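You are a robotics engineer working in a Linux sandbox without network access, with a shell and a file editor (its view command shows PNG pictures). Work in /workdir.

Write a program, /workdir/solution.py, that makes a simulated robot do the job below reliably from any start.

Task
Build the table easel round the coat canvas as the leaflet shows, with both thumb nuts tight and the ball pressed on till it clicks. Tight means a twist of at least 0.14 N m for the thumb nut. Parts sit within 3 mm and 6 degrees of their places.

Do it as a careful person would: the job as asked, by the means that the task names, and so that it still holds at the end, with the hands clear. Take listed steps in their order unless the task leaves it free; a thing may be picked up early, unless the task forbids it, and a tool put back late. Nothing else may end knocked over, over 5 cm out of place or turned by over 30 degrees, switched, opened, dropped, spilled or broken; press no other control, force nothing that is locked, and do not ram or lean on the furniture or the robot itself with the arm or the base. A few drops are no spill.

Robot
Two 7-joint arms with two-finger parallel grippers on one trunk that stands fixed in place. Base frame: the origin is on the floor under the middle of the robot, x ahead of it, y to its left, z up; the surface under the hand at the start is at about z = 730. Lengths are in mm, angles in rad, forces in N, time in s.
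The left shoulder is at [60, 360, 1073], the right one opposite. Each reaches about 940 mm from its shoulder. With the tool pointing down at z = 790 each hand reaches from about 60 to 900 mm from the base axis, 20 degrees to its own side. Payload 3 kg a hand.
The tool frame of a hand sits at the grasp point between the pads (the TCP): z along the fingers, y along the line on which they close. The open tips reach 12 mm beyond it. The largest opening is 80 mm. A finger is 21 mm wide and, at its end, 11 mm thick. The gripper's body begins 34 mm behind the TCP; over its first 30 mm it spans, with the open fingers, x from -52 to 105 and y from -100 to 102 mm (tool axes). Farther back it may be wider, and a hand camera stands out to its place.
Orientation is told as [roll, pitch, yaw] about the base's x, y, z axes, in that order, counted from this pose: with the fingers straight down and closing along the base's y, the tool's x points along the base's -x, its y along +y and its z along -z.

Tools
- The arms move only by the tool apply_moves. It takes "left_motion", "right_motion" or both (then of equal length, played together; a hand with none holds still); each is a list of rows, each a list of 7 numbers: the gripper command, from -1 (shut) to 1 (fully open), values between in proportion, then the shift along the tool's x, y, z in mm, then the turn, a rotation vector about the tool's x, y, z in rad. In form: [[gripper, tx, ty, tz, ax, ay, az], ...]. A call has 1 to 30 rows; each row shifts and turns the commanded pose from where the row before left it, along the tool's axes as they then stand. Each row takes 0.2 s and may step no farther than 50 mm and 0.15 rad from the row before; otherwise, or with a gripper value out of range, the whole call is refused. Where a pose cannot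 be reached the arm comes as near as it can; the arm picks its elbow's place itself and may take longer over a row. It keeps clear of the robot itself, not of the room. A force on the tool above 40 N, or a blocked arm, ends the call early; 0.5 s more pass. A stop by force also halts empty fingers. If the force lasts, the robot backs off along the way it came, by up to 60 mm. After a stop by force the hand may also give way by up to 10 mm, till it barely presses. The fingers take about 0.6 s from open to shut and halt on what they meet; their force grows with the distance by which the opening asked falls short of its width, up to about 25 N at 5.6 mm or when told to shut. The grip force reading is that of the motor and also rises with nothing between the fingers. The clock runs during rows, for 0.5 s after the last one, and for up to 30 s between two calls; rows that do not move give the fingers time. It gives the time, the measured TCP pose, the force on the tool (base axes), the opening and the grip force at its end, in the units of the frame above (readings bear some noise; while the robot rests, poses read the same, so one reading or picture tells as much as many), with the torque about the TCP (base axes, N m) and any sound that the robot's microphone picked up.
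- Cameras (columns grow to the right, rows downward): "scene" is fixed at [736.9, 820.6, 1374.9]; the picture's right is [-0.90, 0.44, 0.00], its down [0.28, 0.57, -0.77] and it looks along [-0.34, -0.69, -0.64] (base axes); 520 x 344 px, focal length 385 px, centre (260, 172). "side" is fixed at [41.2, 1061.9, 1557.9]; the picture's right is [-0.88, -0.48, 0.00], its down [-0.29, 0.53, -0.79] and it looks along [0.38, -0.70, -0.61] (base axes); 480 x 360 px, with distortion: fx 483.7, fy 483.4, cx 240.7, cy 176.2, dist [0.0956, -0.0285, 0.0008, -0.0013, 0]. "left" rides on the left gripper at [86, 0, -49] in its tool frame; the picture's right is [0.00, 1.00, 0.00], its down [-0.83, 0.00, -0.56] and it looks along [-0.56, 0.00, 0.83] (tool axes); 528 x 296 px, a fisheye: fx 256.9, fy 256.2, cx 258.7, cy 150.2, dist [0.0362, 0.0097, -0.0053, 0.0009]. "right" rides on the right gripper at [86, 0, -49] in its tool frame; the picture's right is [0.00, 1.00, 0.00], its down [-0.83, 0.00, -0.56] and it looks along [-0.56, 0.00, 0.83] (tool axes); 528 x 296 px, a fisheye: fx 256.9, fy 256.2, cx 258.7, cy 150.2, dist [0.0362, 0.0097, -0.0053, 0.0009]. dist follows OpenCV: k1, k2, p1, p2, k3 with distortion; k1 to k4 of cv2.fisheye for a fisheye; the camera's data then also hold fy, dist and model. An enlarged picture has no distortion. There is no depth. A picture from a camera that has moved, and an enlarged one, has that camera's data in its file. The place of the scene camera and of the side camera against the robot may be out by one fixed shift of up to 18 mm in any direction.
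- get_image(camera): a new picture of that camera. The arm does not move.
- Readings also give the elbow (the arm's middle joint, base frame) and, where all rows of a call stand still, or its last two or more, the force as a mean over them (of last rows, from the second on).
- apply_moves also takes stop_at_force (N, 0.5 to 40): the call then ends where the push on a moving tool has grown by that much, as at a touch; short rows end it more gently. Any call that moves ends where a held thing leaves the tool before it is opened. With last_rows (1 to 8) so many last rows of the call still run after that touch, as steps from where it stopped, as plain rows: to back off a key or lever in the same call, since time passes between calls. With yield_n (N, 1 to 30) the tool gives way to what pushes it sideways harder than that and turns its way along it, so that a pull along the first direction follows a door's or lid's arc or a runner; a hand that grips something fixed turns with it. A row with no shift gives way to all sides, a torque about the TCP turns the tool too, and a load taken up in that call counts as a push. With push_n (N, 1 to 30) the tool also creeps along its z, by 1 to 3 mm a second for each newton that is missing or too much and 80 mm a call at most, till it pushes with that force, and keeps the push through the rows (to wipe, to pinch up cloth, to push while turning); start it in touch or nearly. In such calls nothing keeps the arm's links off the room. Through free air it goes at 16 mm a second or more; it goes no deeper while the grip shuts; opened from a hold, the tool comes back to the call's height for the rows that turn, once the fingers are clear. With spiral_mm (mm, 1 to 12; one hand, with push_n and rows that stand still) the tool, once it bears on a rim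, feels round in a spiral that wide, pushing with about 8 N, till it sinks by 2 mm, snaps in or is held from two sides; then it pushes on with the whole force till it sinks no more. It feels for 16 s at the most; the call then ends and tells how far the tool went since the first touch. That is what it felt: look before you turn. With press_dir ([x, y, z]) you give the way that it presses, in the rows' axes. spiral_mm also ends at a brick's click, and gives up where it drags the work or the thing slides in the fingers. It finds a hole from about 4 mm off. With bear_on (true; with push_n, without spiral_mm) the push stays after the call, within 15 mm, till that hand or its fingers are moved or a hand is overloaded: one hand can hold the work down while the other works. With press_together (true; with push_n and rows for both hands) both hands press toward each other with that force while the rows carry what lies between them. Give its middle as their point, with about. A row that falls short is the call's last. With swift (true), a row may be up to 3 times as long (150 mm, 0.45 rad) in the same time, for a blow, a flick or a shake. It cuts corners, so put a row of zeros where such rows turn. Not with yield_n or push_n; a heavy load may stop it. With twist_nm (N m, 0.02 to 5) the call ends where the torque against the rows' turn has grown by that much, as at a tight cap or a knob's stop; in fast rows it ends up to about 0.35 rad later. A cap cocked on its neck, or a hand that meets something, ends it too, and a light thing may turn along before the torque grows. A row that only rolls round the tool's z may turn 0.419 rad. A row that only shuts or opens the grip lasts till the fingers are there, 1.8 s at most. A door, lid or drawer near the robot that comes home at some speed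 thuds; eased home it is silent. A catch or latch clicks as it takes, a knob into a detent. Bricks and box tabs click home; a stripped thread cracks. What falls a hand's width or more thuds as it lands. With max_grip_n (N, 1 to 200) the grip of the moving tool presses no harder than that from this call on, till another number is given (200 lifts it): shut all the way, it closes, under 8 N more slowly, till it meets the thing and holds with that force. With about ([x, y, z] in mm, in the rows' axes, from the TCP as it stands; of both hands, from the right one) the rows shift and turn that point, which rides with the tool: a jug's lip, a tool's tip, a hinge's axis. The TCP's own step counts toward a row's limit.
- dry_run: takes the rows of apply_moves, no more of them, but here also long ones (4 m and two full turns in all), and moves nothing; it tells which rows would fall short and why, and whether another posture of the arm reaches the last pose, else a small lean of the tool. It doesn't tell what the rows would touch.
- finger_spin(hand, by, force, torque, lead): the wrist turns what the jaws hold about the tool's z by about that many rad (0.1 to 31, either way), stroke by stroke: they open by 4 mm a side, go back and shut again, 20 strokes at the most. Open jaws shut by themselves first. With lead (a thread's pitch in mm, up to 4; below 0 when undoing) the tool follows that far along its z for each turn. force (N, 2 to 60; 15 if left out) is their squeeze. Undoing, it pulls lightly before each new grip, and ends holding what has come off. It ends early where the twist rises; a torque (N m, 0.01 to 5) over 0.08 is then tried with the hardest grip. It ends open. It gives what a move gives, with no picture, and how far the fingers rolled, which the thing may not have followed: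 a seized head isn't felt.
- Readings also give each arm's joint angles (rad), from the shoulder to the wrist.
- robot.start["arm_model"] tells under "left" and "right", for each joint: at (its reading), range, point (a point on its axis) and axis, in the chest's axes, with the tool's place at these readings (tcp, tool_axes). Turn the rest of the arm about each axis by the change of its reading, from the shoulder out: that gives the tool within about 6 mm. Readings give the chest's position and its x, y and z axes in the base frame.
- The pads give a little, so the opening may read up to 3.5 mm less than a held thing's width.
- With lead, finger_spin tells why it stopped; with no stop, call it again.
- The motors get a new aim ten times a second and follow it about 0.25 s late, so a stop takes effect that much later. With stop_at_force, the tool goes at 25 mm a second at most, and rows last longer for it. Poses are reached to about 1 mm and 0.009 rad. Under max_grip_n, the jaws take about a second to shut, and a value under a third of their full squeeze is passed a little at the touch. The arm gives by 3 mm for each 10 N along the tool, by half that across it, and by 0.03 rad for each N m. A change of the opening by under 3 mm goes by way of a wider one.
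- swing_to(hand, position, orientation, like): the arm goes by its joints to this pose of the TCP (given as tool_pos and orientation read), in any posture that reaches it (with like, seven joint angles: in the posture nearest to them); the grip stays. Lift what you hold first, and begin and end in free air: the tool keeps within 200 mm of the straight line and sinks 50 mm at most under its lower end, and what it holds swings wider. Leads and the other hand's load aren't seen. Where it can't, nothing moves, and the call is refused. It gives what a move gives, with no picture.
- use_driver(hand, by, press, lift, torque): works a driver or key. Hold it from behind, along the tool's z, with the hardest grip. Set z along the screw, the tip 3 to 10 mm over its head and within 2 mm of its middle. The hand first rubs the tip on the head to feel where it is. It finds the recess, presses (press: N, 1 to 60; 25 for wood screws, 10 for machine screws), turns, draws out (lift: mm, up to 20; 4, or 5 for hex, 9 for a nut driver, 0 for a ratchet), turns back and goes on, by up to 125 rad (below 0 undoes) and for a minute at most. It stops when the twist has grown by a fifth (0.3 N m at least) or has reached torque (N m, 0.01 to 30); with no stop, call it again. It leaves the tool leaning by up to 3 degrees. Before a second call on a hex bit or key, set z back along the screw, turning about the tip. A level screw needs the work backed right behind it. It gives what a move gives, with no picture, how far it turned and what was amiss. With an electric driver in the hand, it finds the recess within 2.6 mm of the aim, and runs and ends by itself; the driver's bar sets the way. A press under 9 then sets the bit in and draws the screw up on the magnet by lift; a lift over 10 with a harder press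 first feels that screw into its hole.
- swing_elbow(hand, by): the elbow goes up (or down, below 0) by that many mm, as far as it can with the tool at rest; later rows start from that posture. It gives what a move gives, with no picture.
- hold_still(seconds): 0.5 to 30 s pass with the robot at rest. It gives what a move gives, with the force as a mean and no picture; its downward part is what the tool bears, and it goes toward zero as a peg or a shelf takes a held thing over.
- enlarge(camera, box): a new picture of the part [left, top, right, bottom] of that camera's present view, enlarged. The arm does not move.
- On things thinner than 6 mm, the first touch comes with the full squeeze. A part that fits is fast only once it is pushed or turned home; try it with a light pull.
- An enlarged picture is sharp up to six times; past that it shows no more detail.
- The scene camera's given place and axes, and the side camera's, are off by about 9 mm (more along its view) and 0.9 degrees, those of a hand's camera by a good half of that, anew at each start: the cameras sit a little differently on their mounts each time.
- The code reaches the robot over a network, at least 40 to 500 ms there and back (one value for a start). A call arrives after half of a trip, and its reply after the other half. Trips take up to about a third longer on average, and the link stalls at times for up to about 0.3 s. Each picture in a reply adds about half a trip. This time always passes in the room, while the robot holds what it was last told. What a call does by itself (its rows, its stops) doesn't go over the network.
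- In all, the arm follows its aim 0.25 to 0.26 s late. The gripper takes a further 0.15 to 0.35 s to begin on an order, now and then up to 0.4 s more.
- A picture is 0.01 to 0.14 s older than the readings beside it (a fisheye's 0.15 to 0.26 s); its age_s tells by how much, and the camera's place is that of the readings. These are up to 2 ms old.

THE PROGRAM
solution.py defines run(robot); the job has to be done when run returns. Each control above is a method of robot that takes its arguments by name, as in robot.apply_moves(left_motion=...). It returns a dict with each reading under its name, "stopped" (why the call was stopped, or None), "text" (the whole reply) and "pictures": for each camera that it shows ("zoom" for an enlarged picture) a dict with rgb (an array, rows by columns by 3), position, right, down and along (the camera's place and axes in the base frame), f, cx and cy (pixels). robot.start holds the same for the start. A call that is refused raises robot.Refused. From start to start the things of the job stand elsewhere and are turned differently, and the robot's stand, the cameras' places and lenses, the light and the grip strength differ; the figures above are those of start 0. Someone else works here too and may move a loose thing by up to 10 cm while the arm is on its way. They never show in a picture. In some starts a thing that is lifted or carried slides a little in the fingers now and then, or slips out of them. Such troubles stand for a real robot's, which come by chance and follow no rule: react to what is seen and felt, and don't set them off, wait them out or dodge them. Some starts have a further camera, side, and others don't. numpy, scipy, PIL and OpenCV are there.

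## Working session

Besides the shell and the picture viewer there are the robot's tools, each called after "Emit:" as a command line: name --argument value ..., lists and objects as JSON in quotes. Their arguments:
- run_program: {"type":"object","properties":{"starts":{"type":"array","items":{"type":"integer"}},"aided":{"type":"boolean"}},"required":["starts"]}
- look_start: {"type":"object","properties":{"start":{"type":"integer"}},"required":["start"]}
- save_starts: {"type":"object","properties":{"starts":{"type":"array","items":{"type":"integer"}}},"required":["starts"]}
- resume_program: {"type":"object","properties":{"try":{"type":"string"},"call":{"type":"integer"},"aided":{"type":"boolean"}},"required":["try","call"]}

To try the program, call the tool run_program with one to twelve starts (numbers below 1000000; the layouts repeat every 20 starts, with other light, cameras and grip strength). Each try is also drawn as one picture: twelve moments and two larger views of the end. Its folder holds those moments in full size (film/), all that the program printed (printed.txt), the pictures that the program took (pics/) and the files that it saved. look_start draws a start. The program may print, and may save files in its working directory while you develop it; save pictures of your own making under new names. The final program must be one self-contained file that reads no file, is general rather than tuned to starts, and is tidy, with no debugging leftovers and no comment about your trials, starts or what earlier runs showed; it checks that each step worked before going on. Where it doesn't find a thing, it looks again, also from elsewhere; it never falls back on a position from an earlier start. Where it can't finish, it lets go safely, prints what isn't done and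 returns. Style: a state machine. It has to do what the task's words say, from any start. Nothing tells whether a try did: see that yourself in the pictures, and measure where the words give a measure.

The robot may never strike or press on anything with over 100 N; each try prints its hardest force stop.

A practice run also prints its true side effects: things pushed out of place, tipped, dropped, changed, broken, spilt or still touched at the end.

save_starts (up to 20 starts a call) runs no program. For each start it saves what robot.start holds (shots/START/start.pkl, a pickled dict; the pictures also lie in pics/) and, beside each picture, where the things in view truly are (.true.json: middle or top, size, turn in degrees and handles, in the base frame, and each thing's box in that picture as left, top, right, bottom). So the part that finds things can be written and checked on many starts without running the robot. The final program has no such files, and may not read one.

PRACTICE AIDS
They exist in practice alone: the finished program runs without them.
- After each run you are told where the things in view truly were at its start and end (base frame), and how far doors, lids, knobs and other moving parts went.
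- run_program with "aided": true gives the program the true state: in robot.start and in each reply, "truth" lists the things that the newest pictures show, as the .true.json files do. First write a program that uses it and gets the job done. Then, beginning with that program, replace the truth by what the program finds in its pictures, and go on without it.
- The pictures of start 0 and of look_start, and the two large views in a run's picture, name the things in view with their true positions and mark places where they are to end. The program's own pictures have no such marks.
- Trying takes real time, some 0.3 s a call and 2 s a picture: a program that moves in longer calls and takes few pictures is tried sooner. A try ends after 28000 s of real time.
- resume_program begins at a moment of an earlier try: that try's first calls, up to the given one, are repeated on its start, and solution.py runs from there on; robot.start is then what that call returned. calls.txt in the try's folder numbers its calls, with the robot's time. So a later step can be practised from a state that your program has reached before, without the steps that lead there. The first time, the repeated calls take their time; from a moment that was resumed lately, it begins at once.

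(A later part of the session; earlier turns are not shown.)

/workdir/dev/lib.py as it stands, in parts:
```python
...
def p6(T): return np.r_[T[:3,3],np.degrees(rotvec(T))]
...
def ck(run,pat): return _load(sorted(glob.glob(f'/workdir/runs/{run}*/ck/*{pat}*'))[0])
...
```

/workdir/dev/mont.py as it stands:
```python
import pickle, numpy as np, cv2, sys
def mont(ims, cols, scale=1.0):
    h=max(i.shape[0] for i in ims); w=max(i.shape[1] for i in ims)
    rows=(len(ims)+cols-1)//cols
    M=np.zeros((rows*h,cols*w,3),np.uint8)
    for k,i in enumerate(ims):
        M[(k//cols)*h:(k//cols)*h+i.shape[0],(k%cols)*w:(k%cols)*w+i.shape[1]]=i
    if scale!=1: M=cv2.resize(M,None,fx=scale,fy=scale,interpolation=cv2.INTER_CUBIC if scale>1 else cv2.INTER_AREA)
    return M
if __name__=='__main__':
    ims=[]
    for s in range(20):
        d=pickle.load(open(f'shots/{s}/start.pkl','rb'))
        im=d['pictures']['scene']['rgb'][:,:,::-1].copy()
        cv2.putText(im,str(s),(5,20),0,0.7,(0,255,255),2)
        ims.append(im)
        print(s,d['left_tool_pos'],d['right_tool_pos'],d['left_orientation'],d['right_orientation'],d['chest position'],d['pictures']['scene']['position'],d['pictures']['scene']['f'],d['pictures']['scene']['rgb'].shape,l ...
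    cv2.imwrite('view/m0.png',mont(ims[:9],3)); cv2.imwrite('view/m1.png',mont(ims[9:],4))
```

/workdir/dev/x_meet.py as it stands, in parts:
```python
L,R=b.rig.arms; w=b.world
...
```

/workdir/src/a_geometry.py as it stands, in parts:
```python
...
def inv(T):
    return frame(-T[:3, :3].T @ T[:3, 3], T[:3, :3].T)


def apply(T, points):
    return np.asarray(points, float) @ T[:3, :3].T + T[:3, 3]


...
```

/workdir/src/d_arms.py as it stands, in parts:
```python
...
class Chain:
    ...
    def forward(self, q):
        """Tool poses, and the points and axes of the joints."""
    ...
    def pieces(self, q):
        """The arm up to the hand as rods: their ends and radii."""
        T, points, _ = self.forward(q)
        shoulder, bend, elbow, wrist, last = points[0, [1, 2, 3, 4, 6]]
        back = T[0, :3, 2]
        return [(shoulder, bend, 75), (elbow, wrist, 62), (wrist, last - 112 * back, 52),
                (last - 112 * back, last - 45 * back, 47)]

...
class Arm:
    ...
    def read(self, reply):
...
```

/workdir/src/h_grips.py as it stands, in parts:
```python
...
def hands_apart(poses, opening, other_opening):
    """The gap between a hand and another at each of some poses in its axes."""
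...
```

```bash
cd /workdir && cat dev/harness.py; cat dev/lib.py; grep -n "186\b" runs/031_start18/replies.txt | head -5 | cut -c1-200
```

```text
import resource,pickle,json,os,sys,time,types,traceback,glob
np.set_printoptions(precision=2,suppress=True,linewidth=200)
_D=types.SimpleNamespace(n=0,clock=0.0,log=None,stop=None,t0=time.time(),last=None)
def p6(T): return np.r_[T[:3,3],np.degrees(rotvec(T))].round(2)
def note(*a):
    _D.troubles=getattr(_D,'troubles',0)+(a[0]=='TROUBLE')
    a=[tuple(round(float(y),2) for y in x) if isinstance(x,tuple) and all(isinstance(y,(int,float,np.number)) for y in x) else round(float(x),2) if isinstance(x,(float,np.floating)) else x for x in a]
    with open('log.txt','a') as f: print(f'[{_D.n} {_D.clock:.0f}s]',*a,file=f)
def snap(tag,views,things,others=()):
    ims=[]
    for view in views:
        im=view.rgb[:,:,::-1].copy()
        for sh,T in things:
            for q in visible_edges(sh,T,view,[o for o in others if o[1] is not T])[1]: cv2.circle(im,tuple(int(round(v*16)) for v in q),14,(0,0,255),-1,cv2.LINE_AA,4)
        ims.append(cv2.resize(im[::-1,::-1],(528,528)))
    if ims:
        os.makedirs('snap',exist_ok=True); cv2.imwrite(f'snap/{_D.n:04d}_{tag}.jpg',np.hstack(ims),[1,92])
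        for v in views: v._cache={}
        _dump((views,[(next(k for k,s in SHAPES.items() if s is sh),T) for sh,T in things if any(s is sh for s in SHAPES.values())]),f'snap/{_D.n:04d}_{tag}.pkl')
class _Spy:
    def __init__(s,robot): s._r=robot; s.Refused=robot.Refused; s.start=robot.start
    def __getattr__(s,name):
        f=getattr(s._r,name)
        def call(**k):
            _D.n+=1
            if time.time()-_D.t0>_D.real+200: print('capped'); raise _Stop()
            try: r=f(**k)
            except s.Refused as e: note('REFUSED',name,e); raise
            _D.clock=r.get('clock',_D.clock); _D.last=r
            with open('replies.txt','a') as o:
                print(_D.n,name,{a:(f'{len(b)} rows' if a.endswith('motion') else b) for a,b in k.items()},' | '.join(l for l in r.get('text','').split('\n') if not any(w in l for w in('elbow','chest'))),file=o)
            return r
        return call
class _P(pickle.Pickler):
    def persistent_id(s,o):
        if isinstance(o,_Spy): return ('robot',)
        if isinstance(o,State): return ('state',o.name)
        if isinstance(o,type) and globals().get(o.__name__) is o and o.__module__==State.__module__: return ('class',o.__name__)
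        if isinstance(o,Shape):
            for k,v in SHAPES.items():
                if v is o: return ('shape',k)
            if len(o.solids)==8: return ('fingers',int(round(2*(np.abs(o.solids[0][:,1]).max()-12))))
            if len(o.solids)==len(hand_boxes(10)[0]): return ('hand',int(round(2*np.abs(o.solids[0][:,1]).min())))
        return None
class _Any:
    def __new__(c,*a): return object.__new__(c)
def _dump(o,fn):
    with open(fn,'wb') as f: _P(f).dump(o)
def _load(fn,robot=None):
    class U(pickle.Unpickler):
        def persistent_load(s,p):
            return robot if p[0]=='robot' else State[p[1]] if p[0]=='state' else globals().get(p[1],_Any) if p[0]=='class' else SHAPES[p[1]] if p[0]=='shape' else finger_shape(p[1]) if p[0]=='fingers' else hand_shape(p[1])
    return U(open(fn,'rb')).load()
class _Stop(Exception): pass
def checkpoint(b):
    os.makedirs('ck',exist_ok=True); name=b.step.name.replace(' ','_') if b.step else '-'
    for v in b.views or (): v._cache={}
    st=b.rig.start; b.rig.start=None; _dump(b,f'ck/{_D.n:04d}_{name}_{b.state.name}.pkl'); b.rig.start=st
    note('==',name,b.state.name,f'cpu {time.process_time():.0f} real {time.time()-_D.t0:.0f} mem {resource.getrusage(0).ru_maxrss//1000}')
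    if _D.troubles>=_D.most or _D.clock>_D.cap or time.time()-_D.t0>_D.real: print('capped'); raise _Stop()
    if _D.stop and re.search(_D.stop,f'{name} {b.state.name}') and _D.n>_D.n0: raise _Stop()
import re,ctypes
def _one_thread():
        for n in ('scipy_openblas_set_num_threads64_','scipy_openblas_set_num_threads'):
            try: getattr(ctypes.CDLL(l),n)(1)
            except Exception: pass
_one_thread()
def run(robot):
    cv2.setNumThreads(1)
    cfg=json.load(open('/workdir/dev/cfg.json')); _D.stop=cfg.get('stop'); _D.most=int(cfg.get('most',99)); _D.cap=float(cfg.get('cap',2600)); _D.real=float(cfg.get('real',4000)); spy=_Spy(robot); _D.n0=0
    try:
        if robot.start.get('clock',1)>0.5:
            start=re.search(r'start(\d+)',os.getcwd()).group(1); fn=cfg['resume'][start]
            b=_load(fn,spy); _D.n=_D.n0=int(os.path.basename(fn).split('_')[0]); note('resumed',fn)
            for k in [k for k,v in vars(b).items() if hasattr(Builder,k) or isinstance(v,_Any)]: delattr(b,k)
            for k,v in vars(Builder(types.SimpleNamespace(start=pickle.load(open(f'/workdir/shots/{int(start)%20}/start.pkl','rb'))))).items():
                if k not in vars(b): setattr(b,k,v)
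            if cfg.get('state'): b.state=State[cfg['state']]
        else: b=Builder(spy)
        start=re.search(r'start(\d+)',os.getcwd()).group(1)
        if cfg.get('skip'+start): STEPS[:]=[s for s in STEPS if not re.search(cfg['skip'+start],s.name)]
        if cfg.get('script'): exec(open(cfg['script']).read(),{**globals(),'b':b})
        else: b.run(); checkpoint(b)
    except _Stop: print('stopped as asked')
    except Exception: note(traceback.format_exc()); print(traceback.format_exc()[-600:])
import glob,pickle,sys,time
sys.path.insert(0,'/workdir/dev')
from mont import mont
for _f in sorted(glob.glob('/workdir/src/*.py')): exec(compile(open(_f).read(),_f,'exec'))
np.set_printoptions(precision=2,suppress=True,linewidth=160)
def overlay(view,things,up=1,col=(0,0,255),flip=True,others=(),label=None):
    im=view.rgb[:,:,::-1].copy()
    if up!=1: im=cv2.resize(im,None,fx=up,fy=up,interpolation=cv2.INTER_CUBIC)
    for sh,T in things:
        p,px,n=visible_edges(sh,T,view,others)
        for q in px: cv2.circle(im,tuple(int(round(((v+0.5)*up-0.5)*16)) for v in q),14,col,-1,cv2.LINE_AA,4)
    if flip: im=im[::-1,::-1].copy()
    if label: cv2.putText(im,label,(5,20),0,0.6,(0,255,255),2)
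    return im
def p6(T): return np.r_[T[:3,3],np.degrees(rotvec(T))]
def edge_report(sh,T,views,reach=1.2):
    """per straight edge: 3D offset of the real edge from the model's"""
    acc={}
    for v in views:
        p,px,n=visible_edges(sh,T,v)
        if not len(p): continue
        sc=v.scale(apply(T,sh.centre)); off,st=nearest_edges(v,px,n,reach*sc)
        r=pixel_rates(v,apply(T,p),n)@T[:3,:3]/sc
        for i in range(len(p)):
            j=np.flatnonzero((sh.points==p[i]).all(1))
            if not len(j): continue
            t=np.abs(sh.tangents[j[0]])
            if t.max()<0.99999: continue
            key=tuple('*' if t[a]>0.5 else round(float(p[i,a]),1) for a in range(3))
            acc.setdefault(key,[]).append((*r[i],off[i]/sc,st[i]))
    out=[]
    for k,a in sorted(acc.items(),key=lambda x:str(x[0])):
        a=np.array(a)
        if a[:,4].sum()<5: continue
        s=robust_step(a[:,:3],a[:,3],a[:,4],0.25,np.eye(3)*0.3,np.zeros(3))
        out.append('('+' '.join('*' if k[i]=='*' else f'{k[i]:g}{s[i]:+.1f}' for i in range(3))+')')
    print(' '.join(out))
NAMES={'upright':'easel upright','ledge':'easel ledge','rail':'head rail','mast':'easel mast','drawer':'pencil drawer','clamp':'canvas clamp','ball':'ball finial','peg':'brass peg','nut':'thumb nut','pot':'blue water pot','brush':'short red brush','box':'easel box','canvas':'coat canvas'}
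def load_world(run):
    T,C=pickle.load(open(run+'/world.pkl','rb')); w=World()
    for k,P in T: w.add(k,P)
    w.mat=w.things[0]; cams={}
    for s,(o,st) in zip(SIDES,C): cams[s]=Camera(); cams[s].offset=o; cams[s].stretch=st
    return w,cams
def load_views(run,cams=None):
    out=[]; cams=cams or {s:Camera() for s in SIDES}
    for tag,side,p,arms in pickle.load(open(run+'/log.pkl','rb')):
        v=View(p,cams[side]); v.side=side; v.tag=tag
        v.screens=[((finger_shape if s==side else hand_shape)(round(o)),T) for s,(T,o) in zip(SIDES,arms)]
        out.append(v)
    return out
def vs_truth(s,kind,P):
    c=apply(P,SHAPES[kind].centre)
    t=min([t for t in truth(s) if t['name']==NAMES[kind]],key=lambda t:np.linalg.norm(t['centre']-c))
    return c-t['centre'],np.degrees(np.arccos((P[:3,:3]@(Y if kind=='brush' else Z))[2])),t['tilt']
import json,os
def truth(start):
    out=[]
    for f in ('side','left','right','scene'):
        fn=f'/workdir/shots/{start%20}/pics/000_{f}.true.json'
        if os.path.exists(fn):
            for t in json.load(open(fn))['things']:
                if not any(t['name']==o['name'] and t['centre']==o['centre'] for o in out): out.append(t)
    return out

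LIE=rot(np.pi/2*X)
def kit(b):
    def lying(kind,c): return Thing(kind,frame(b+c,LIE)@frame(-SHAPES[kind].centre))
    return [Thing('mat',frame(b+(-47.5,0,0))),Thing('box',frame(b)),lying('upright',(-172.5,237,15)),lying('upright',(-120.5,237,15)),lying('mast',(87.5,236,17)),Thing('canvas',frame(b+(82.5,-275,0))),Thing('brush',frame(b+(5.5,-225,13)))]
def true_box(start):
    b=np.array([t for t in truth(start) if t['name']=='easel upright'][0]['centre'],float); u=[t['centre'] for t in truth(start) if t['name']=='easel upright']
    b=np.array([np.round((min(x[0] for x in u)+172.5-537.5)/50)*50+537.5,u[0][1]-237,738]); return b
_p6=p6
exec(compile(open('/workdir/dev/harness.py').read(),'harness','exec'))
def note(*a): print(*a)
def snap(*a,**k): pass
def ck(run,pat): return _load(sorted(glob.glob(f'/workdir/runs/{run}*/ck/*{pat}*'))[0])
def snapped(run,pat): return _load(sorted(glob.glob(f'/workdir/runs/{run}*/snap/*{pat}*.pkl'))[0])
def sub_fit(sh,T,views,sel,reach=1.5,radial=None,others=()):
    """3D shift (+ radius change) of the selected edge points"""
    d=np.zeros(4)
    for reach in (2.0,1.2,0.8,0.6):
        J=[];r=[];w=[]
        for v in views:
            p,px,n=visible_edges(sh,T,v,others)
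            k=sel(p)
            if k.sum()<3: continue
            p=p[k]; n=n[k]; rad=radial(p) if radial else 0*p
            W=apply(T,p+d[:3]+d[3]*rad); px=v.project(W); sc=v.scale(W.mean(0))
            off,st=nearest_edges(v,px,n,max(reach*sc,1.5)); ra=pixel_rates(v,W,n)@T[:3,:3]/sc
            J.append(np.c_[ra,(ra*rad).sum(1)]); r.append(off/sc); w.append(st)
        if not J: return None
        d=d+robust_step(np.vstack(J),np.concatenate(r),np.concatenate(w),0.4*reach,np.eye(4)*0.15,d)
    return d.round(2),sum(len(x) for x in r)
def all_views(run,lo=0,hi=9999,tags=('ALIGN','CONFIRM','VERIFY','nut')):
    out=[]
    cks=sorted(glob.glob(f'/workdir/runs/{run}*/ck/*'))
    for f in sorted(glob.glob(f'/workdir/runs/{run}*/snap/*.pkl')):
        n=int(os.path.basename(f)[:4])
        if lo<=n<=hi and any(t in f for t in tags):
            views,th=_load(f); b=_load([c for c in cks if int(os.path.basename(c)[:4])>=n][0])
            for v in views:
                v.side=0 if len(v.screens[0][0].solids)==8 else 1; v.n=n
                v.others=[(t.shape,t.pose) for t in b.world.things if t.kind not in('mat','room','box','leaflet')]
            out+=views
    return out

def crop(v,things,P,k=9,h=220,others=()):
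    k=k/v.scale(P); im=overlay(v,things,up=k,flip=False,others=others); c=(v.project(P)*k).astype(int)
    return np.pad(im,((h,h),(h,h),(0,0)))[c[1]:c[1]+2*h,c[0]:c[0]+2*h][::-1,::-1]
```

```bash
cd /workdir && grep -E "^(18[3-9]|19[0-9]) " runs/031_start18/replies.txt | sed -E 's/([0-9]\.[0-9]{3})[0-9]+/\1/g; s/left_[a-z_ ]+: [^|]*\| //g' | cut -c1-700
```

```text
183 hold_still {'seconds': 0.6} clock: 285.2 | right_tool_pos: [339.9, -450.3, 1150.0] | right_orientation: [-0.004, -0.002, -0.003] | right_ft_force: [0.1, 0.4, 0.2] | right_mean force: [0.01, -0.13, -0.1] | right_moment: [-0.03, 0.0, -0.03] | right_opening: 80.0 | right_grip_force: 0.0 | right_joint angles: [-0.297, -0.866, -0.01, 2.608, -0.01, 1.396, -0.298]
184 enlarge {'camera': 'left', 'box': [135, 2, 429, 296]} 1.37 times; it has an f, cx and cy of its own
185 swing_to {'hand': 'right', 'position': [589.644, -259.373, 1205.133], 'orientation': [0.001, -0.001, 1.461], 'like': [0.191, -0.073, -0.004, 1.810, 0.001, 1.406, -1.274]} clock: 287.9 | right_tool_pos: [589.8, -259.6, 1205.6] | right_orientation: [0.0, 0.0, 1.461] | right_ft_force: [0.9, 0.0, 0.1] | right_moment: [0.01, 0.0, 0.04] | right_opening: 80.0 | right_grip_force: 0.1 | right_joint angles: [0.14, -0.073, 0.045, 1.81, 0.003, 1.407, -1.276]
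187 swing_to {'hand': 'right', 'position': [657.034, -83.668, 1158.197], 'orientation': [0.001, -0.015, 2.194], 'like': [0.409, 0.322, 0.023, 1.411, 0.007, 1.411, -1.763]} clock: 289.5 | right_tool_pos: [656.3, -83.6, 1158.3] | right_orientation: [0.002, -0.011, 2.199] | right_ft_force: [-0.3, -0.3, 0.1] | right_moment: [0.03, -0.02, 0.01] | right_opening: 80.0 | right_grip_force: 0.1 | right_joint angles: [0.384, 0.319, 0.056, 1.415, -0.007, 1.408, -1.759]
189 swing_to {'hand': 'right', 'position': [660.909, 14.180, 1118.934], 'orientation': [-0.004, -0.016, 2.561], 'like': [0.531, 0.518, 0.028, 1.213, 0.002, 1.412, -2.005]} clock: 290.7 | right_tool_pos: [660.3, 14.0, 1119.5] | right_orientation: [-0.005, -0.019, 2.564] | right_ft_force: [-1.0, 0.4, -0.5] | right_moment: [0.01, 0.01, 0.01] | right_opening: 80.0 | right_grip_force: 0.1 | right_joint angles: [0.496, 0.518, 0.079, 1.215, -0.019, 1.414, -1.997]
191 apply_moves {'right_motion': '12 rows'} clock: 293.2 | right_tool_pos: [648.9, 78.3, 1086.3] | right_orientation: [-0.002, -0.023, 2.8] | right_ft_force: [0.3, 0.5, 0.4] | right_moment: [-0.03, -0.03, 0.0] | right_opening: 80.0 | right_grip_force: 0.0 | right_joint angles: [0.55, 0.649, 0.136, 1.089, -0.063, 1.417, -2.133] | right hand out of reach, approached as far as the arm can: row 9 (row 9: the arm would meet the other arm; short by 9.0 mm and 0.035 rad) | right joints allow a turn about the tool's z of: [1.396, 0.0]
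192 hold_still {'seconds': 0.6} clock: 294.5 | right_tool_pos: [648.9, 78.2, 1086.4] | right_orientation: [-0.004, -0.023, 2.8] | right_ft_force: [0.2, -0.5, 0.6] | right_mean force: [0.04, 0.06, 0.14] | right_moment: [0.0, -0.02, 0.0] | right_opening: 80.0 | right_grip_force: 0.1 | right_joint angles: [0.55, 0.649, 0.136, 1.091, -0.063, 1.417, -2.133]
193 enlarge {'camera': 'left', 'box': [134, 2, 428, 296]} 1.38 times; it has an f, cx and cy of its own
197 apply_moves {'right_motion': '1 rows'} clock: 296.0 | right_tool_pos: [648.9, 78.2, 1086.4] | right_orientation: [-0.004, -0.023, 2.8] | right_ft_force: [-0.5, -0.3, -0.9] | right_moment: [0.02, 0.0, -0.03] | right_opening: 80.0 | right_grip_force: 0.1 | right_joint angles: [0.55, 0.649, 0.136, 1.091, -0.063, 1.417, -2.133] | right hand out of reach, approached as far as the arm can: row 1 (row 1: the arm would meet the other arm; short by 10.0 mm and 0.035 rad) | right joints allow a turn about the tool's z of: [1.396, 0.0]
```

```bash
cd /workdir && grep -h -o -E "\(row [0-9]+: [^;)]*" runs/0*/replies.txt | sed -E 's/row [0-9]+/row/' | sort | uniq -c; grep -c "would meet the other" runs/0*/replies.txt | grep -v ":0"; grep -E "^(191) " runs/031_start18/replies.txt | cut -c1-900
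```

```text
      1 (row: the arm is stretched
     14 (row: the arm would meet the other arm
runs/031_start11/replies.txt:4
runs/031_start13/replies.txt:5
runs/031_start18/replies.txt:5
191 apply_moves {'right_motion': '12 rows'} clock: 293.2 | left_tool_pos: [580.7, 135.1, 898.8] | left_orientation: [-0.211, -0.861, -1.405] | left_ft_force: [1.1, -0.4, 0.1] | left_moment: [-0.01, 0.0, 0.05] | left_opening: 13.3 | left_grip_force: 31.7 | left_joint angles: [0.162, 0.36, 0.049, 2.152, 1.166, 0.965, -2.169] | right_tool_pos: [648.9, 78.3, 1086.3] | right_orientation: [-0.002, -0.023, 2.8] | right_ft_force: [0.3, 0.5, 0.4] | right_moment: [-0.03, -0.03, 0.0] | right_opening: 80.0 | right_grip_force: 0.0 | right_joint angles: [0.55, 0.649, 0.136, 1.089, -0.063, 1.417, -2.133] | right hand out of reach, approached as far as the arm can: row 9 (row 9: the arm would meet the other arm; short by 9.0 mm and 0.035 rad) | right joints allow a turn about the tool's z of: [1.396, 0.0]
```

```bash
cd /workdir && cat dev/x_meet.py; grep -l . runs/0*/replies.txt | tr '\n' ' '; cat > dev/t_meet.py <<'EOF'
exec(open('/workdir/dev/lib.py').read())
import re,ast
def val(l,k): 
    m=re.search(k+r': (\[[^\]]*\]|[-\d.]+)',l); return np.array(ast.literal_eval(m.group(1))) if m else None
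def segdist(a,b,c,d):
    p=np.linspace(a,b,25); q=np.linspace(c,d,25); return np.linalg.norm(p[:,None]-q,axis=2).min()
for run in ('031_start11','031_start13','031_start18'):
    b=ck(run,'FORESEE'); L,R=b.rig.arms
    for l in open(f'runs/{run}/replies.txt'):
        if 'would meet' in l:
            ql,qr=val(l,'left_joint angles'),val(l,'right_joint angles')
            pl,pr=L.chain.pieces(ql),R.chain.pieces(qr)
            Tl,Tr=L.chain.forward(ql)[0][0],R.chain.forward(qr)[0][0]
            pl.append((apply(Tl,-112*Z),apply(Tl,0*Z),50)); pr.append((apply(Tr,-112*Z),apply(Tr,0*Z),50))
            D=np.array([[segdist(a,b_,c,d) for c,d,s in pr] for a,b_,r in pl])
            print(run,l.split()[0],l.split()[2],re.search(r'short by [^)]*',l).group(0),'hands apart',hands_apart((inv(Tl)@Tr)[None],val(l,'left_opening'),val(l,'right_opening')))
            print(D.round(0)); print(p6(inv(Tl)@Tr),p6(inv(Tr)@Tl)); print([x[:2] for x in pl][1:3],[x[:2] for x in pr][1:3])
EOF
python3 dev/t_meet.py | head -120
```

```text
L,R=b.rig.arms; w=b.world
def apart(rel,oa,ob):
    (ma,ha),(mb,hb)=hand_boxes(oa),hand_boxes(ob); Rm=rel[:3,:3]
    ax=np.vstack([np.eye(3),Rm.T,unit(np.cross(np.eye(3)[:,None],Rm.T[None]).reshape(-1,3))])
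    return (np.abs((ma@ax.T)[:,None]-apply(rel,mb)@ax.T)-(ha@np.abs(ax).T)[:,None]-hb@np.abs(ax@Rm).T).max(2).min()
L.set_opening(24); R.set_opening(34)
best=None
for a in range(0,360,15):
  for sgn in (1,-1):
    TL=tool_frame((480,0,1050),-Y,rot(a*DEG*Y)@X); TR=TL@turn(np.pi*X)@turn(sgn*np.pi/2*Z)
    s=L.chain.solve(TL)[1][0]+R.chain.solve(TR)[1][0]
    if best is None or s<best[0]: best=s,TL,TR
s,TL,TR=best; note(s,p6(TL),p6(TR))
park(w,R); travel(w,L,TL); travel(w,R,TR@frame(-90*Z))
for out in (60,40,30,20,10,0,-6):
    T=TR@frame(-out*Z)
    t=b.rig.robot.dry_run(right_motion=R.rows([T]))['text']
    st=R.feel(T,4); note(out,'model',apart(inv(TL)@T,24,34),t[:150],st,p6(inv(T)@R.pose))
R.set_opening(24); note(R.opening,R.force); L.set_opening(34); note(L.opening)
st=L.feel(TL@frame(-60*Z),4); note(st,p6(inv(TL)@L.pose))
runs/010_start0/replies.txt runs/011_start0/replies.txt runs/012_start0/replies.txt runs/013_start0/replies.txt runs/014_start0/replies.txt runs/015_start0/replies.txt runs/016_start0/replies.txt runs/017_start0/replies.txt runs/018_start1/replies.txt runs/018_start10/replies.txt runs/018_start2/replies.txt runs/018_start3/replies.txt runs/018_start4/replies.txt runs/018_start5/replies.txt runs/018_start6/replies.txt runs/018_start7/replies.txt runs/018_start8/replies.txt runs/018_start9/replies.txt runs/020_start0/replies.txt runs/021_start0/replies.txt runs/022_start0/replies.txt runs/023_start0/replies.txt runs/024_start0/replies.txt runs/025_start0/replies.txt runs/026_start0/replies.txt runs/026_start4/replies.txt runs/027_start0/replies.txt runs/028_start4/replies.txt runs/029_start0/replies.txt runs/030_start0/replies.txt runs/030_start1/replies.txt runs/030_start10/replies.txt runs/030_start12/replies.txt runs/030_start15/replies.txt runs/030_start2/replies.txt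 runs/030_start3/replies.txt runs/030_start5/replies.txt runs/031_start1/replies.txt runs/031_start11/replies.txt runs/031_start13/replies.txt runs/031_start14/replies.txt runs/031_start16/replies.txt runs/031_start17/replies.txt runs/031_start18/replies.txt runs/031_start19/replies.txt Traceback (most recent call last):
  File "/workdir/dev/t_meet.py", line 16, in <module>
    print(run,l.split()[0],l.split()[2],re.search(r'short by [^)]*',l).group(0),'hands apart',hands_apart((inv(Tl)@Tr)[None],val(l,'left_opening'),val(l,'right_opening')))
                                                                                              ~~~~~~~~~~~^^^^^^^^^^^^^^^^^^^^^^^^^^^^^^^^^^^^^^^^^^^^^^^^^^^^^^^^^^^^^^^^^
  File "/workdir/src/h_grips.py", line 215, in hands_apart
    (middles, halves), (others, other_halves) = hand_boxes(round(opening)), hand_boxes(round(other_opening))
                                                           ~~~~~^^^^^^^^^
TypeError: type numpy.ndarray doesn't define __round__ method
```

```bash
cd /workdir && sed -i "s/val(l,'left_opening'),val(l,'right_opening')/float(val(l,'left_opening')),float(val(l,'right_opening'))/" dev/t_meet.py && python3 dev/t_meet.py | head -130
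```

```text
031_start11 563 {'right_motion': short by 5.0 mm and 0.0 rad hands apart [79.49]
[[668. 451. 451. 510. 508.]
 [657. 311. 311. 278. 218.]
 [741. 340. 328. 281. 218.]
 [783. 383. 351. 306. 223.]
 [783. 402. 373. 317. 215.]]
[ 187.25 -105.69  -86.57  -35.48  -24.14   -2.24] [-127.69    8.28  193.26   35.48   24.14    2.24]
[(array([ 309.  ,  238.99, 1246.12]), array([ 656.8 ,   69.52, 1178.35])), (array([ 656.8 ,   69.52, 1178.35]), array([ 735.34,   30.46, 1186.03]))] [(array([ 108.76, -330.31, 1394.68]), array([ 397.09, -149.72, 1198.22])), (array([ 397.09, -149.72, 1198.22]), array([ 470.12, -198.24, 1206.41]))]
031_start11 666 {'right_motion': short by 5.0 mm and 0.035 rad hands apart [114.41]
[[642. 530. 537. 559. 518.]
 [638. 350. 337. 277. 168.]
 [735. 350. 333. 272. 161.]
 [781. 367. 334. 275. 166.]
 [780. 421. 400. 335. 199.]]
[ 165.89   -9.32 -221.7     3.93  -32.07  -46.2 ] [  0.62 -44.74 273.4   -3.93  32.07  46.2 ]
[(array([ 321.74,  220.97, 1210.01]), array([ 671.12,   42.02, 1223.39])), (array([ 671.12,   42.02, 1223.39]), array([ 749.35,    1.65, 1221.33]))] [(array([ 131.35, -338.94, 1391.13]), array([ 508.5 , -230.78, 1371.22])), (array([ 508.5 , -230.78, 1371.22]), array([ 592.87, -237.12, 1395.61]))]
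031_start11 757 {'right_motion': short by 11.0 mm and 0.0 rad hands apart [95.51]
[[645. 420. 420. 478. 475.]
 [640. 298. 298. 265. 210.]
 [734. 336. 317. 271. 214.]
 [779. 384. 346. 303. 224.]
 [779. 406. 373. 318. 218.]]
[209.31  61.81 -94.55 -17.13 -34.83  36.96] [-131.45    9.66  197.98   17.13   34.83  -36.96]
[(array([ 314.64,  217.16, 1219.17]), array([ 664.98,   42.95, 1184.66])), (array([ 664.98,   42.95, 1184.66]), array([ 743.16,    2.45, 1184.36]))] [(array([ 104.44, -334.85, 1395.69]), array([ 392.78, -154.34, 1199.18])), (array([ 392.78, -154.34, 1199.18]), array([ 465.78, -202.93, 1207.19]))]
031_start11 775 {'right_motion': short by 7.0 mm and 0.0 rad hands apart [80.76]
[[676. 459. 459. 517. 514.]
 [662. 316. 316. 282. 219.]
 [741. 343. 331. 284. 219.]
 [782. 384. 352. 307. 223.]
 [782. 403. 374. 318. 216.]]
[ 185.26 -111.24  -88.4   -36.24  -23.22   -3.06] [-128.34    8.38  194.85   36.24   23.22    3.06]
[(array([ 310.12,  243.47, 1247.58]), array([ 655.53,   70.45, 1176.62])), (array([ 655.53,   70.45, 1176.62]), array([ 733.24,   30.  , 1185.43]))] [(array([ 107.21, -332.06, 1395.06]), array([ 396.29, -152.7 , 1198.6 ])), (array([ 396.29, -152.7 , 1198.6 ]), array([ 469.08, -201.65, 1206.27]))]
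031_start13 318 {'left_motion': short by 8.0 mm and 0.052 rad hands apart [82.12]
[[633. 474. 425. 425. 495.]
 [459. 222. 234. 265. 319.]
 [457. 230. 244. 303. 335.]
 [459. 216. 219. 290. 297.]
 [514. 182. 182. 204. 189.]]
[-81.91  32.14 181.45 -14.    43.61 -43.55] [158.14 103.88 -69.75  14.   -43.61  43.55]
[(array([ 369.15,  337.71, 1175.4 ]), array([ 576.92,    7.7 , 1221.48])), (array([ 576.92,    7.7 , 1221.48]), array([ 610.97,  -73.34, 1214.3 ]))] [(array([ 240.87, -175.36, 1272.55]), array([ 471.21,   -7.73, 1002.2 ])), (array([ 471.21,   -7.73, 1002.2 ]), array([439.85,  60.36, 955.95]))]
031_start13 324 {'left_motion': short by 10.0 mm and 0.035 rad hands apart [82.12]
[[633. 474. 425. 425. 495.]
 [459. 222. 234. 265. 319.]
 [457. 230. 244. 303. 335.]
 [459. 216. 219. 290. 297.]
 [514. 182. 182. 204. 189.]]
[-81.91  32.14 181.45 -14.    43.61 -43.55] [158.14 103.88 -69.75  14.   -43.61  43.55]
[(array([ 369.15,  337.71, 1175.4 ]), array([ 576.92,    7.7 , 1221.48])), (array([ 576.92,    7.7 , 1221.48]), array([ 610.97,  -73.34, 1214.3 ]))] [(array([ 240.87, -175.36, 1272.55]), array([ 471.21,   -7.73, 1002.2 ])), (array([ 471.21,   -7.73, 1002.2 ]), array([439.85,  60.36, 955.95]))]
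031_start13 341 {'left_motion': short by 7.0 mm and 0.035 rad hands apart [50.88]
[[614. 494. 471. 471. 517.]
 [460. 211. 222. 281. 324.]
 [460. 213. 224. 298. 333.]
 [464. 188. 189. 275. 288.]
 [518. 152. 152. 192. 183.]]
[-81.25  31.42 181.92   8.83  38.75 -24.25] [182.67   5.91 -85.34  -8.83 -38.75  24.25]
[(array([ 369.15,  337.71, 1175.4 ]), array([ 575.99,    7.07, 1221.13])), (array([ 575.99,    7.07, 1221.13]), array([ 609.77,  -74.09, 1214.03]))] [(array([ 232.71, -164.6 , 1269.52]), array([ 497.14,  -28.19, 1013.18])), (array([ 497.14,  -28.19, 1013.18]), array([439.81,   5.95, 955.67]))]
031_start13 363 {'left_motion': short by 9.0 mm and 0.017 rad hands apart [120.08]
[[583. 470. 462. 462. 558.]
 [408. 259. 304. 355. 403.]
 [405. 264. 311. 377. 407.]
 [406. 262. 292. 366. 373.]
 [454. 223. 223. 265. 258.]]
[-85.38  69.87 248.68 -23.96  48.44 -86.46] [111.12 232.88 -86.21  23.96 -48.44  86.46]
[(array([ 312.72,  347.86, 1279.24]), array([ 529.73,   20.62, 1283.62])), (array([ 529.73,   20.62, 1283.62]), array([ 561.35,  -61.6 , 1287.94]))] [(array([ 221.26, -139.74, 1252.24]), array([445.36,  40.05, 984.47])), (array([445.36,  40.05, 984.47]), array([435.54, 107.76, 928.99]))]
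031_start13 688 {'left_motion': short by 9.0 mm and 0.017 rad hands apart [88.95]
[[682. 671. 754. 788. 772.]
 [519. 333. 338. 363. 396.]
 [520. 282. 282. 295. 344.]
 [533. 252. 252. 263. 295.]
 [538. 236. 235. 229. 226.]]
[-188.82  -51.72  159.39   19.98   -0.22  135.67] [-136.65 -180.42 -111.83  -19.98    0.22 -135.67]
[(array([ 123.34,  329.27, 1391.77]), array([ 475.05,  165.73, 1330.51])), (array([ 475.05,  165.73, 1330.51]), array([ 554.4 ,  131.36, 1347.82]))] [(array([ 293.63, -265.29, 1280.48]), array([ 647.68, -104.85, 1224.4 ])), (array([ 647.68, -104.85, 1224.4 ]), array([ 727.95,  -69.19, 1217.83]))]
031_start18 110 {'right_motion': short by 10.0 mm and 0.035 rad hands apart [89.31]
[[625. 530. 547. 574. 592.]
 [593. 318. 311. 267. 216.]
 [658. 321. 311. 267. 215.]
 [715. 368. 343. 293. 195.]
 [673. 373. 359. 299. 184.]]
[-181.2    33.36  -82.52   43.74   39.99  104.11] [ -69.85  -30.6   186.93  -43.74  -39.99 -104.11]
[(array([ 252.45,  288.19, 1326.85]), array([ 528.15,  169.3 , 1073.65])), (array([ 528.15,  169.3 , 1073.65]), array([ 599.5 ,  201.69, 1033.14]))] [(array([ 238.44, -266.91, 1330.3 ]), array([ 571.26,  -62.09, 1291.34])), (array([ 571.26,  -62.09, 1291.34]), array([ 646.02,  -15.5 , 1295.11]))]
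031_start18 116 {'right_motion': short by 8.0 mm and 0.035 rad hands apart [89.63]
[[625. 530. 547. 574. 592.]
 [593. 318. 311. 267. 216.]
 [658. 321. 311. 267. 215.]
 [715. 368. 344. 293. 195.]
 [673. 373. 359. 299. 184.]]
[-181.23   33.69  -82.83   43.73   40.13  104.12] [ -70.34  -29.99  187.07  -43.73  -40.13 -104.12]
[(array([ 252.45,  288.19, 1326.85]), array([ 528.15,  169.3 , 1073.65])), (array([ 528.15,  169.3 , 1073.65]), array([ 599.5 ,  201.69, 1033.14]))] [(array([ 238.44, -266.91, 1330.3 ]), array([ 571.26,  -62.09, 1291.34])), (array([ 571.26,  -62.09, 1291.34]), array([ 646.01,  -15.51, 1295.28]))]
031_start18 122 {'right_motion': short by 8.0 mm and 0.035 rad hands apart [89.63]
[[625. 530. 547. 574. 592.]
 [593. 318. 311. 267. 216.]
 [658. 321. 311. 267. 215.]
 [715. 368. 344. 293. 195.]
 [673. 373. 359. 299. 184.]]
[-181.23   33.69  -82.83   43.73   40.13  104.12] [ -70.34  -29.99  187.07  -43.73  -40.13 -104.12]
[(array([ 252.45,  288.19, 1326.85]), array([ 528.15,  169.3 , 1073.65])), (array([ 528.15,  169.3 , 1073.65]), array([ 599.5 ,  201.69, 1033.14]))] [(array([ 238.44, -266.91, 1330.3 ]), array([ 571.26,  -62.09, 1291.34])), (array([ 571.26,  -62.09, 1291.34]), array([ 646.01,  -15.51, 1295.28]))]
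031_start18 191 {'right_motion': short by 9.0 mm and 0.035 rad hands apart [94.01]
[[606. 512. 528. 555. 575.]
 [579. 320. 311. 268. 217.]
 [654. 326. 312. 268. 216.]
 [710. 376. 349. 298. 200.]
 [681. 380. 364. 305. 191.]]
[-185.95   42.04  -83.55   43.93   40.15  104.3 ] [ -79.49  -28.72  190.21  -43.93  -40.15 -104.3 ]
[(array([ 245.07,  325.6 , 1339.84]), array([ 530.74,  260.77, 1078.22])), (array([ 530.74,  260.77, 1078.22]), array([ 597.8 ,  296.89, 1033.72]))] [(array([ 272.46, -216.59, 1275.45]), array([ 583.6 ,   22.29, 1294.6 ])), (array([ 583.6 ,   22.29, 1294.6 ]), array([ 652.69,   76.89, 1298.86]))]
031_start18 197 {'right_motion': short by 10.0 mm and 0.035 rad hands apart [92.9]
[[606. 512. 528. 556. 575.]
 [579. 319. 310. 267. 217.]
 [654. 326. 311. 267. 216.]
 [710. 376. 348. 297. 200.]
 [681. 380. 363. 304. 190.]]
[-185.3    41.83  -82.78   43.91   40.02  104.28] [ -79.03  -29.33  189.29  -43.91  -40.02 -104.28]
[(array([ 245.07,  325.6 , 1339.84]), array([ 530.74,  260.77, 1078.22])), (array([ 530.74,  260.77, 1078.22]), array([ 597.8 ,  296.89, 1033.72]))] [(array([ 272.46, -216.59, 1275.45]), array([ 583.59,   22.36, 1293.81])), (array([ 583.59,   22.36, 1293.81]), array([ 652.68,   76.98, 1297.9 ]))]
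```

```bash
cd /workdir && grep -l " model " runs/*/log.txt; grep -h " model " runs/*/log.txt | cut -c1-300; grep -h -o -E "\| [^|]*(out of reach|allow a turn|other arm|other hand)[^|]*" runs/0*/replies.txt | sed -E 's/[0-9.]+/N/g' | sort | uniq -c
```

```text
runs/013_start0/log.txt
runs/017_start0/log.txt
[5 14s] 0 (0.0, 0.0, 0.0) model (12.04, 0.0) touch True 11.9
[9 21s] 0 (0.0, 15.0, 0.0) model (13.96, 3.0) touch True 14.3
[13 30s] 0 (0.0, -15.0, 0.0) model (13.92, 0.0) touch True 14.4
[17 39s] 0 (0.0, 30.0, 0.0) model (14.89, 0.0) touch True 15.7
[21 48s] 0 (0.0, -30.0, 0.0) model (14.89, 0.0) touch True 15.6
[25 56s] 0 (0.0, -42.0, 0.0) model (29.68, 9.0) touch True 27.3
[29 66s] 0 (0.0, 42.0, 0.0) model (14.97, 3.0) touch True 16.0
[33 77s] 0 (0.0, -55.0, 0.0) model (54.24, 10.0) touch True 49.6
[37 88s] 0 (0.0, 55.0, 0.0) model (16.68, 8.0) touch True 16.7
[41 97s] 0 (12.0, 0.0, 0.0) model (14.39, 3.0) touch True 13.9
[45 105s] 0 (22.0, 0.0, 0.0) model (15.98, 3.0) touch True 15.1
[49 113s] 0 (32.0, 0.0, 0.0) model (23.79, 6.0) touch True 23.9
[53 123s] 0 (-32.0, 0.0, 0.0) model (23.66, 6.0) touch True 24.1
[58 133s] 30 (0.0, 0.0, 0.0) model (12.02, 0.0) touch True 12.2
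[62 141s] 30 (20.0, 0.0, 0.0) model (20.83, 3.0) touch True 20.3
[7 20s] 60 model 36.0 every row is in reach False [ 0.78 -0.35  1.1  -0.1  -0.06  0.19]
[9 22s] 40 model 16.0 every row is in reach False [ 0.71 -0.85  1.2  -0.07 -0.15  0.08]
[11 23s] 30 model 6.5 every row is in reach False [-0.   -0.85  1.   -0.15 -0.06  0.08]
[13 25s] 20 model 6.5 every row is in reach False [-0.78 -0.92  0.6  -0.07 -0.15  0.08]
[15 26s] 10 model 6.5 every row is in reach False [-0.78 -1.77  0.3  -0.15 -0.06  0.08]
[17 27s] 0 model 6.5 every row is in reach False [-0.28 -1.41 -0.   -0.07 -0.15  0.19]
[19 29s] -6 model 6.5 every row is in reach False [-0.71 -1.13  0.   -0.15 -0.06  0.08]
      1 | left hand out of reach, approached as far as the arm can: row N (row N: the arm is stretched; short by N mm and N rad) 
      5 | left hand out of reach, approached as far as the arm can: row N (row N: the arm would meet the other arm; short by N mm and N rad) 
   1169 | left joints allow a turn about the tool's z of: [N, -N]
    188 | left joints allow a turn about the tool's z of: [N, -N] 
      9 | left joints allow a turn about the tool's z of: [N, N]
      3 | left joints allow a turn about the tool's z of: [N, N] 
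      9 | right hand out of reach, approached as far as the arm can: row N (row N: the arm would meet the other arm; short by N mm and N rad) 
    563 | right joints allow a turn about the tool's z of: [N, -N]
     55 | right joints allow a turn about the tool's z of: [N, -N] 
      7 | right joints allow a turn about the tool's z of: [N, N]
```

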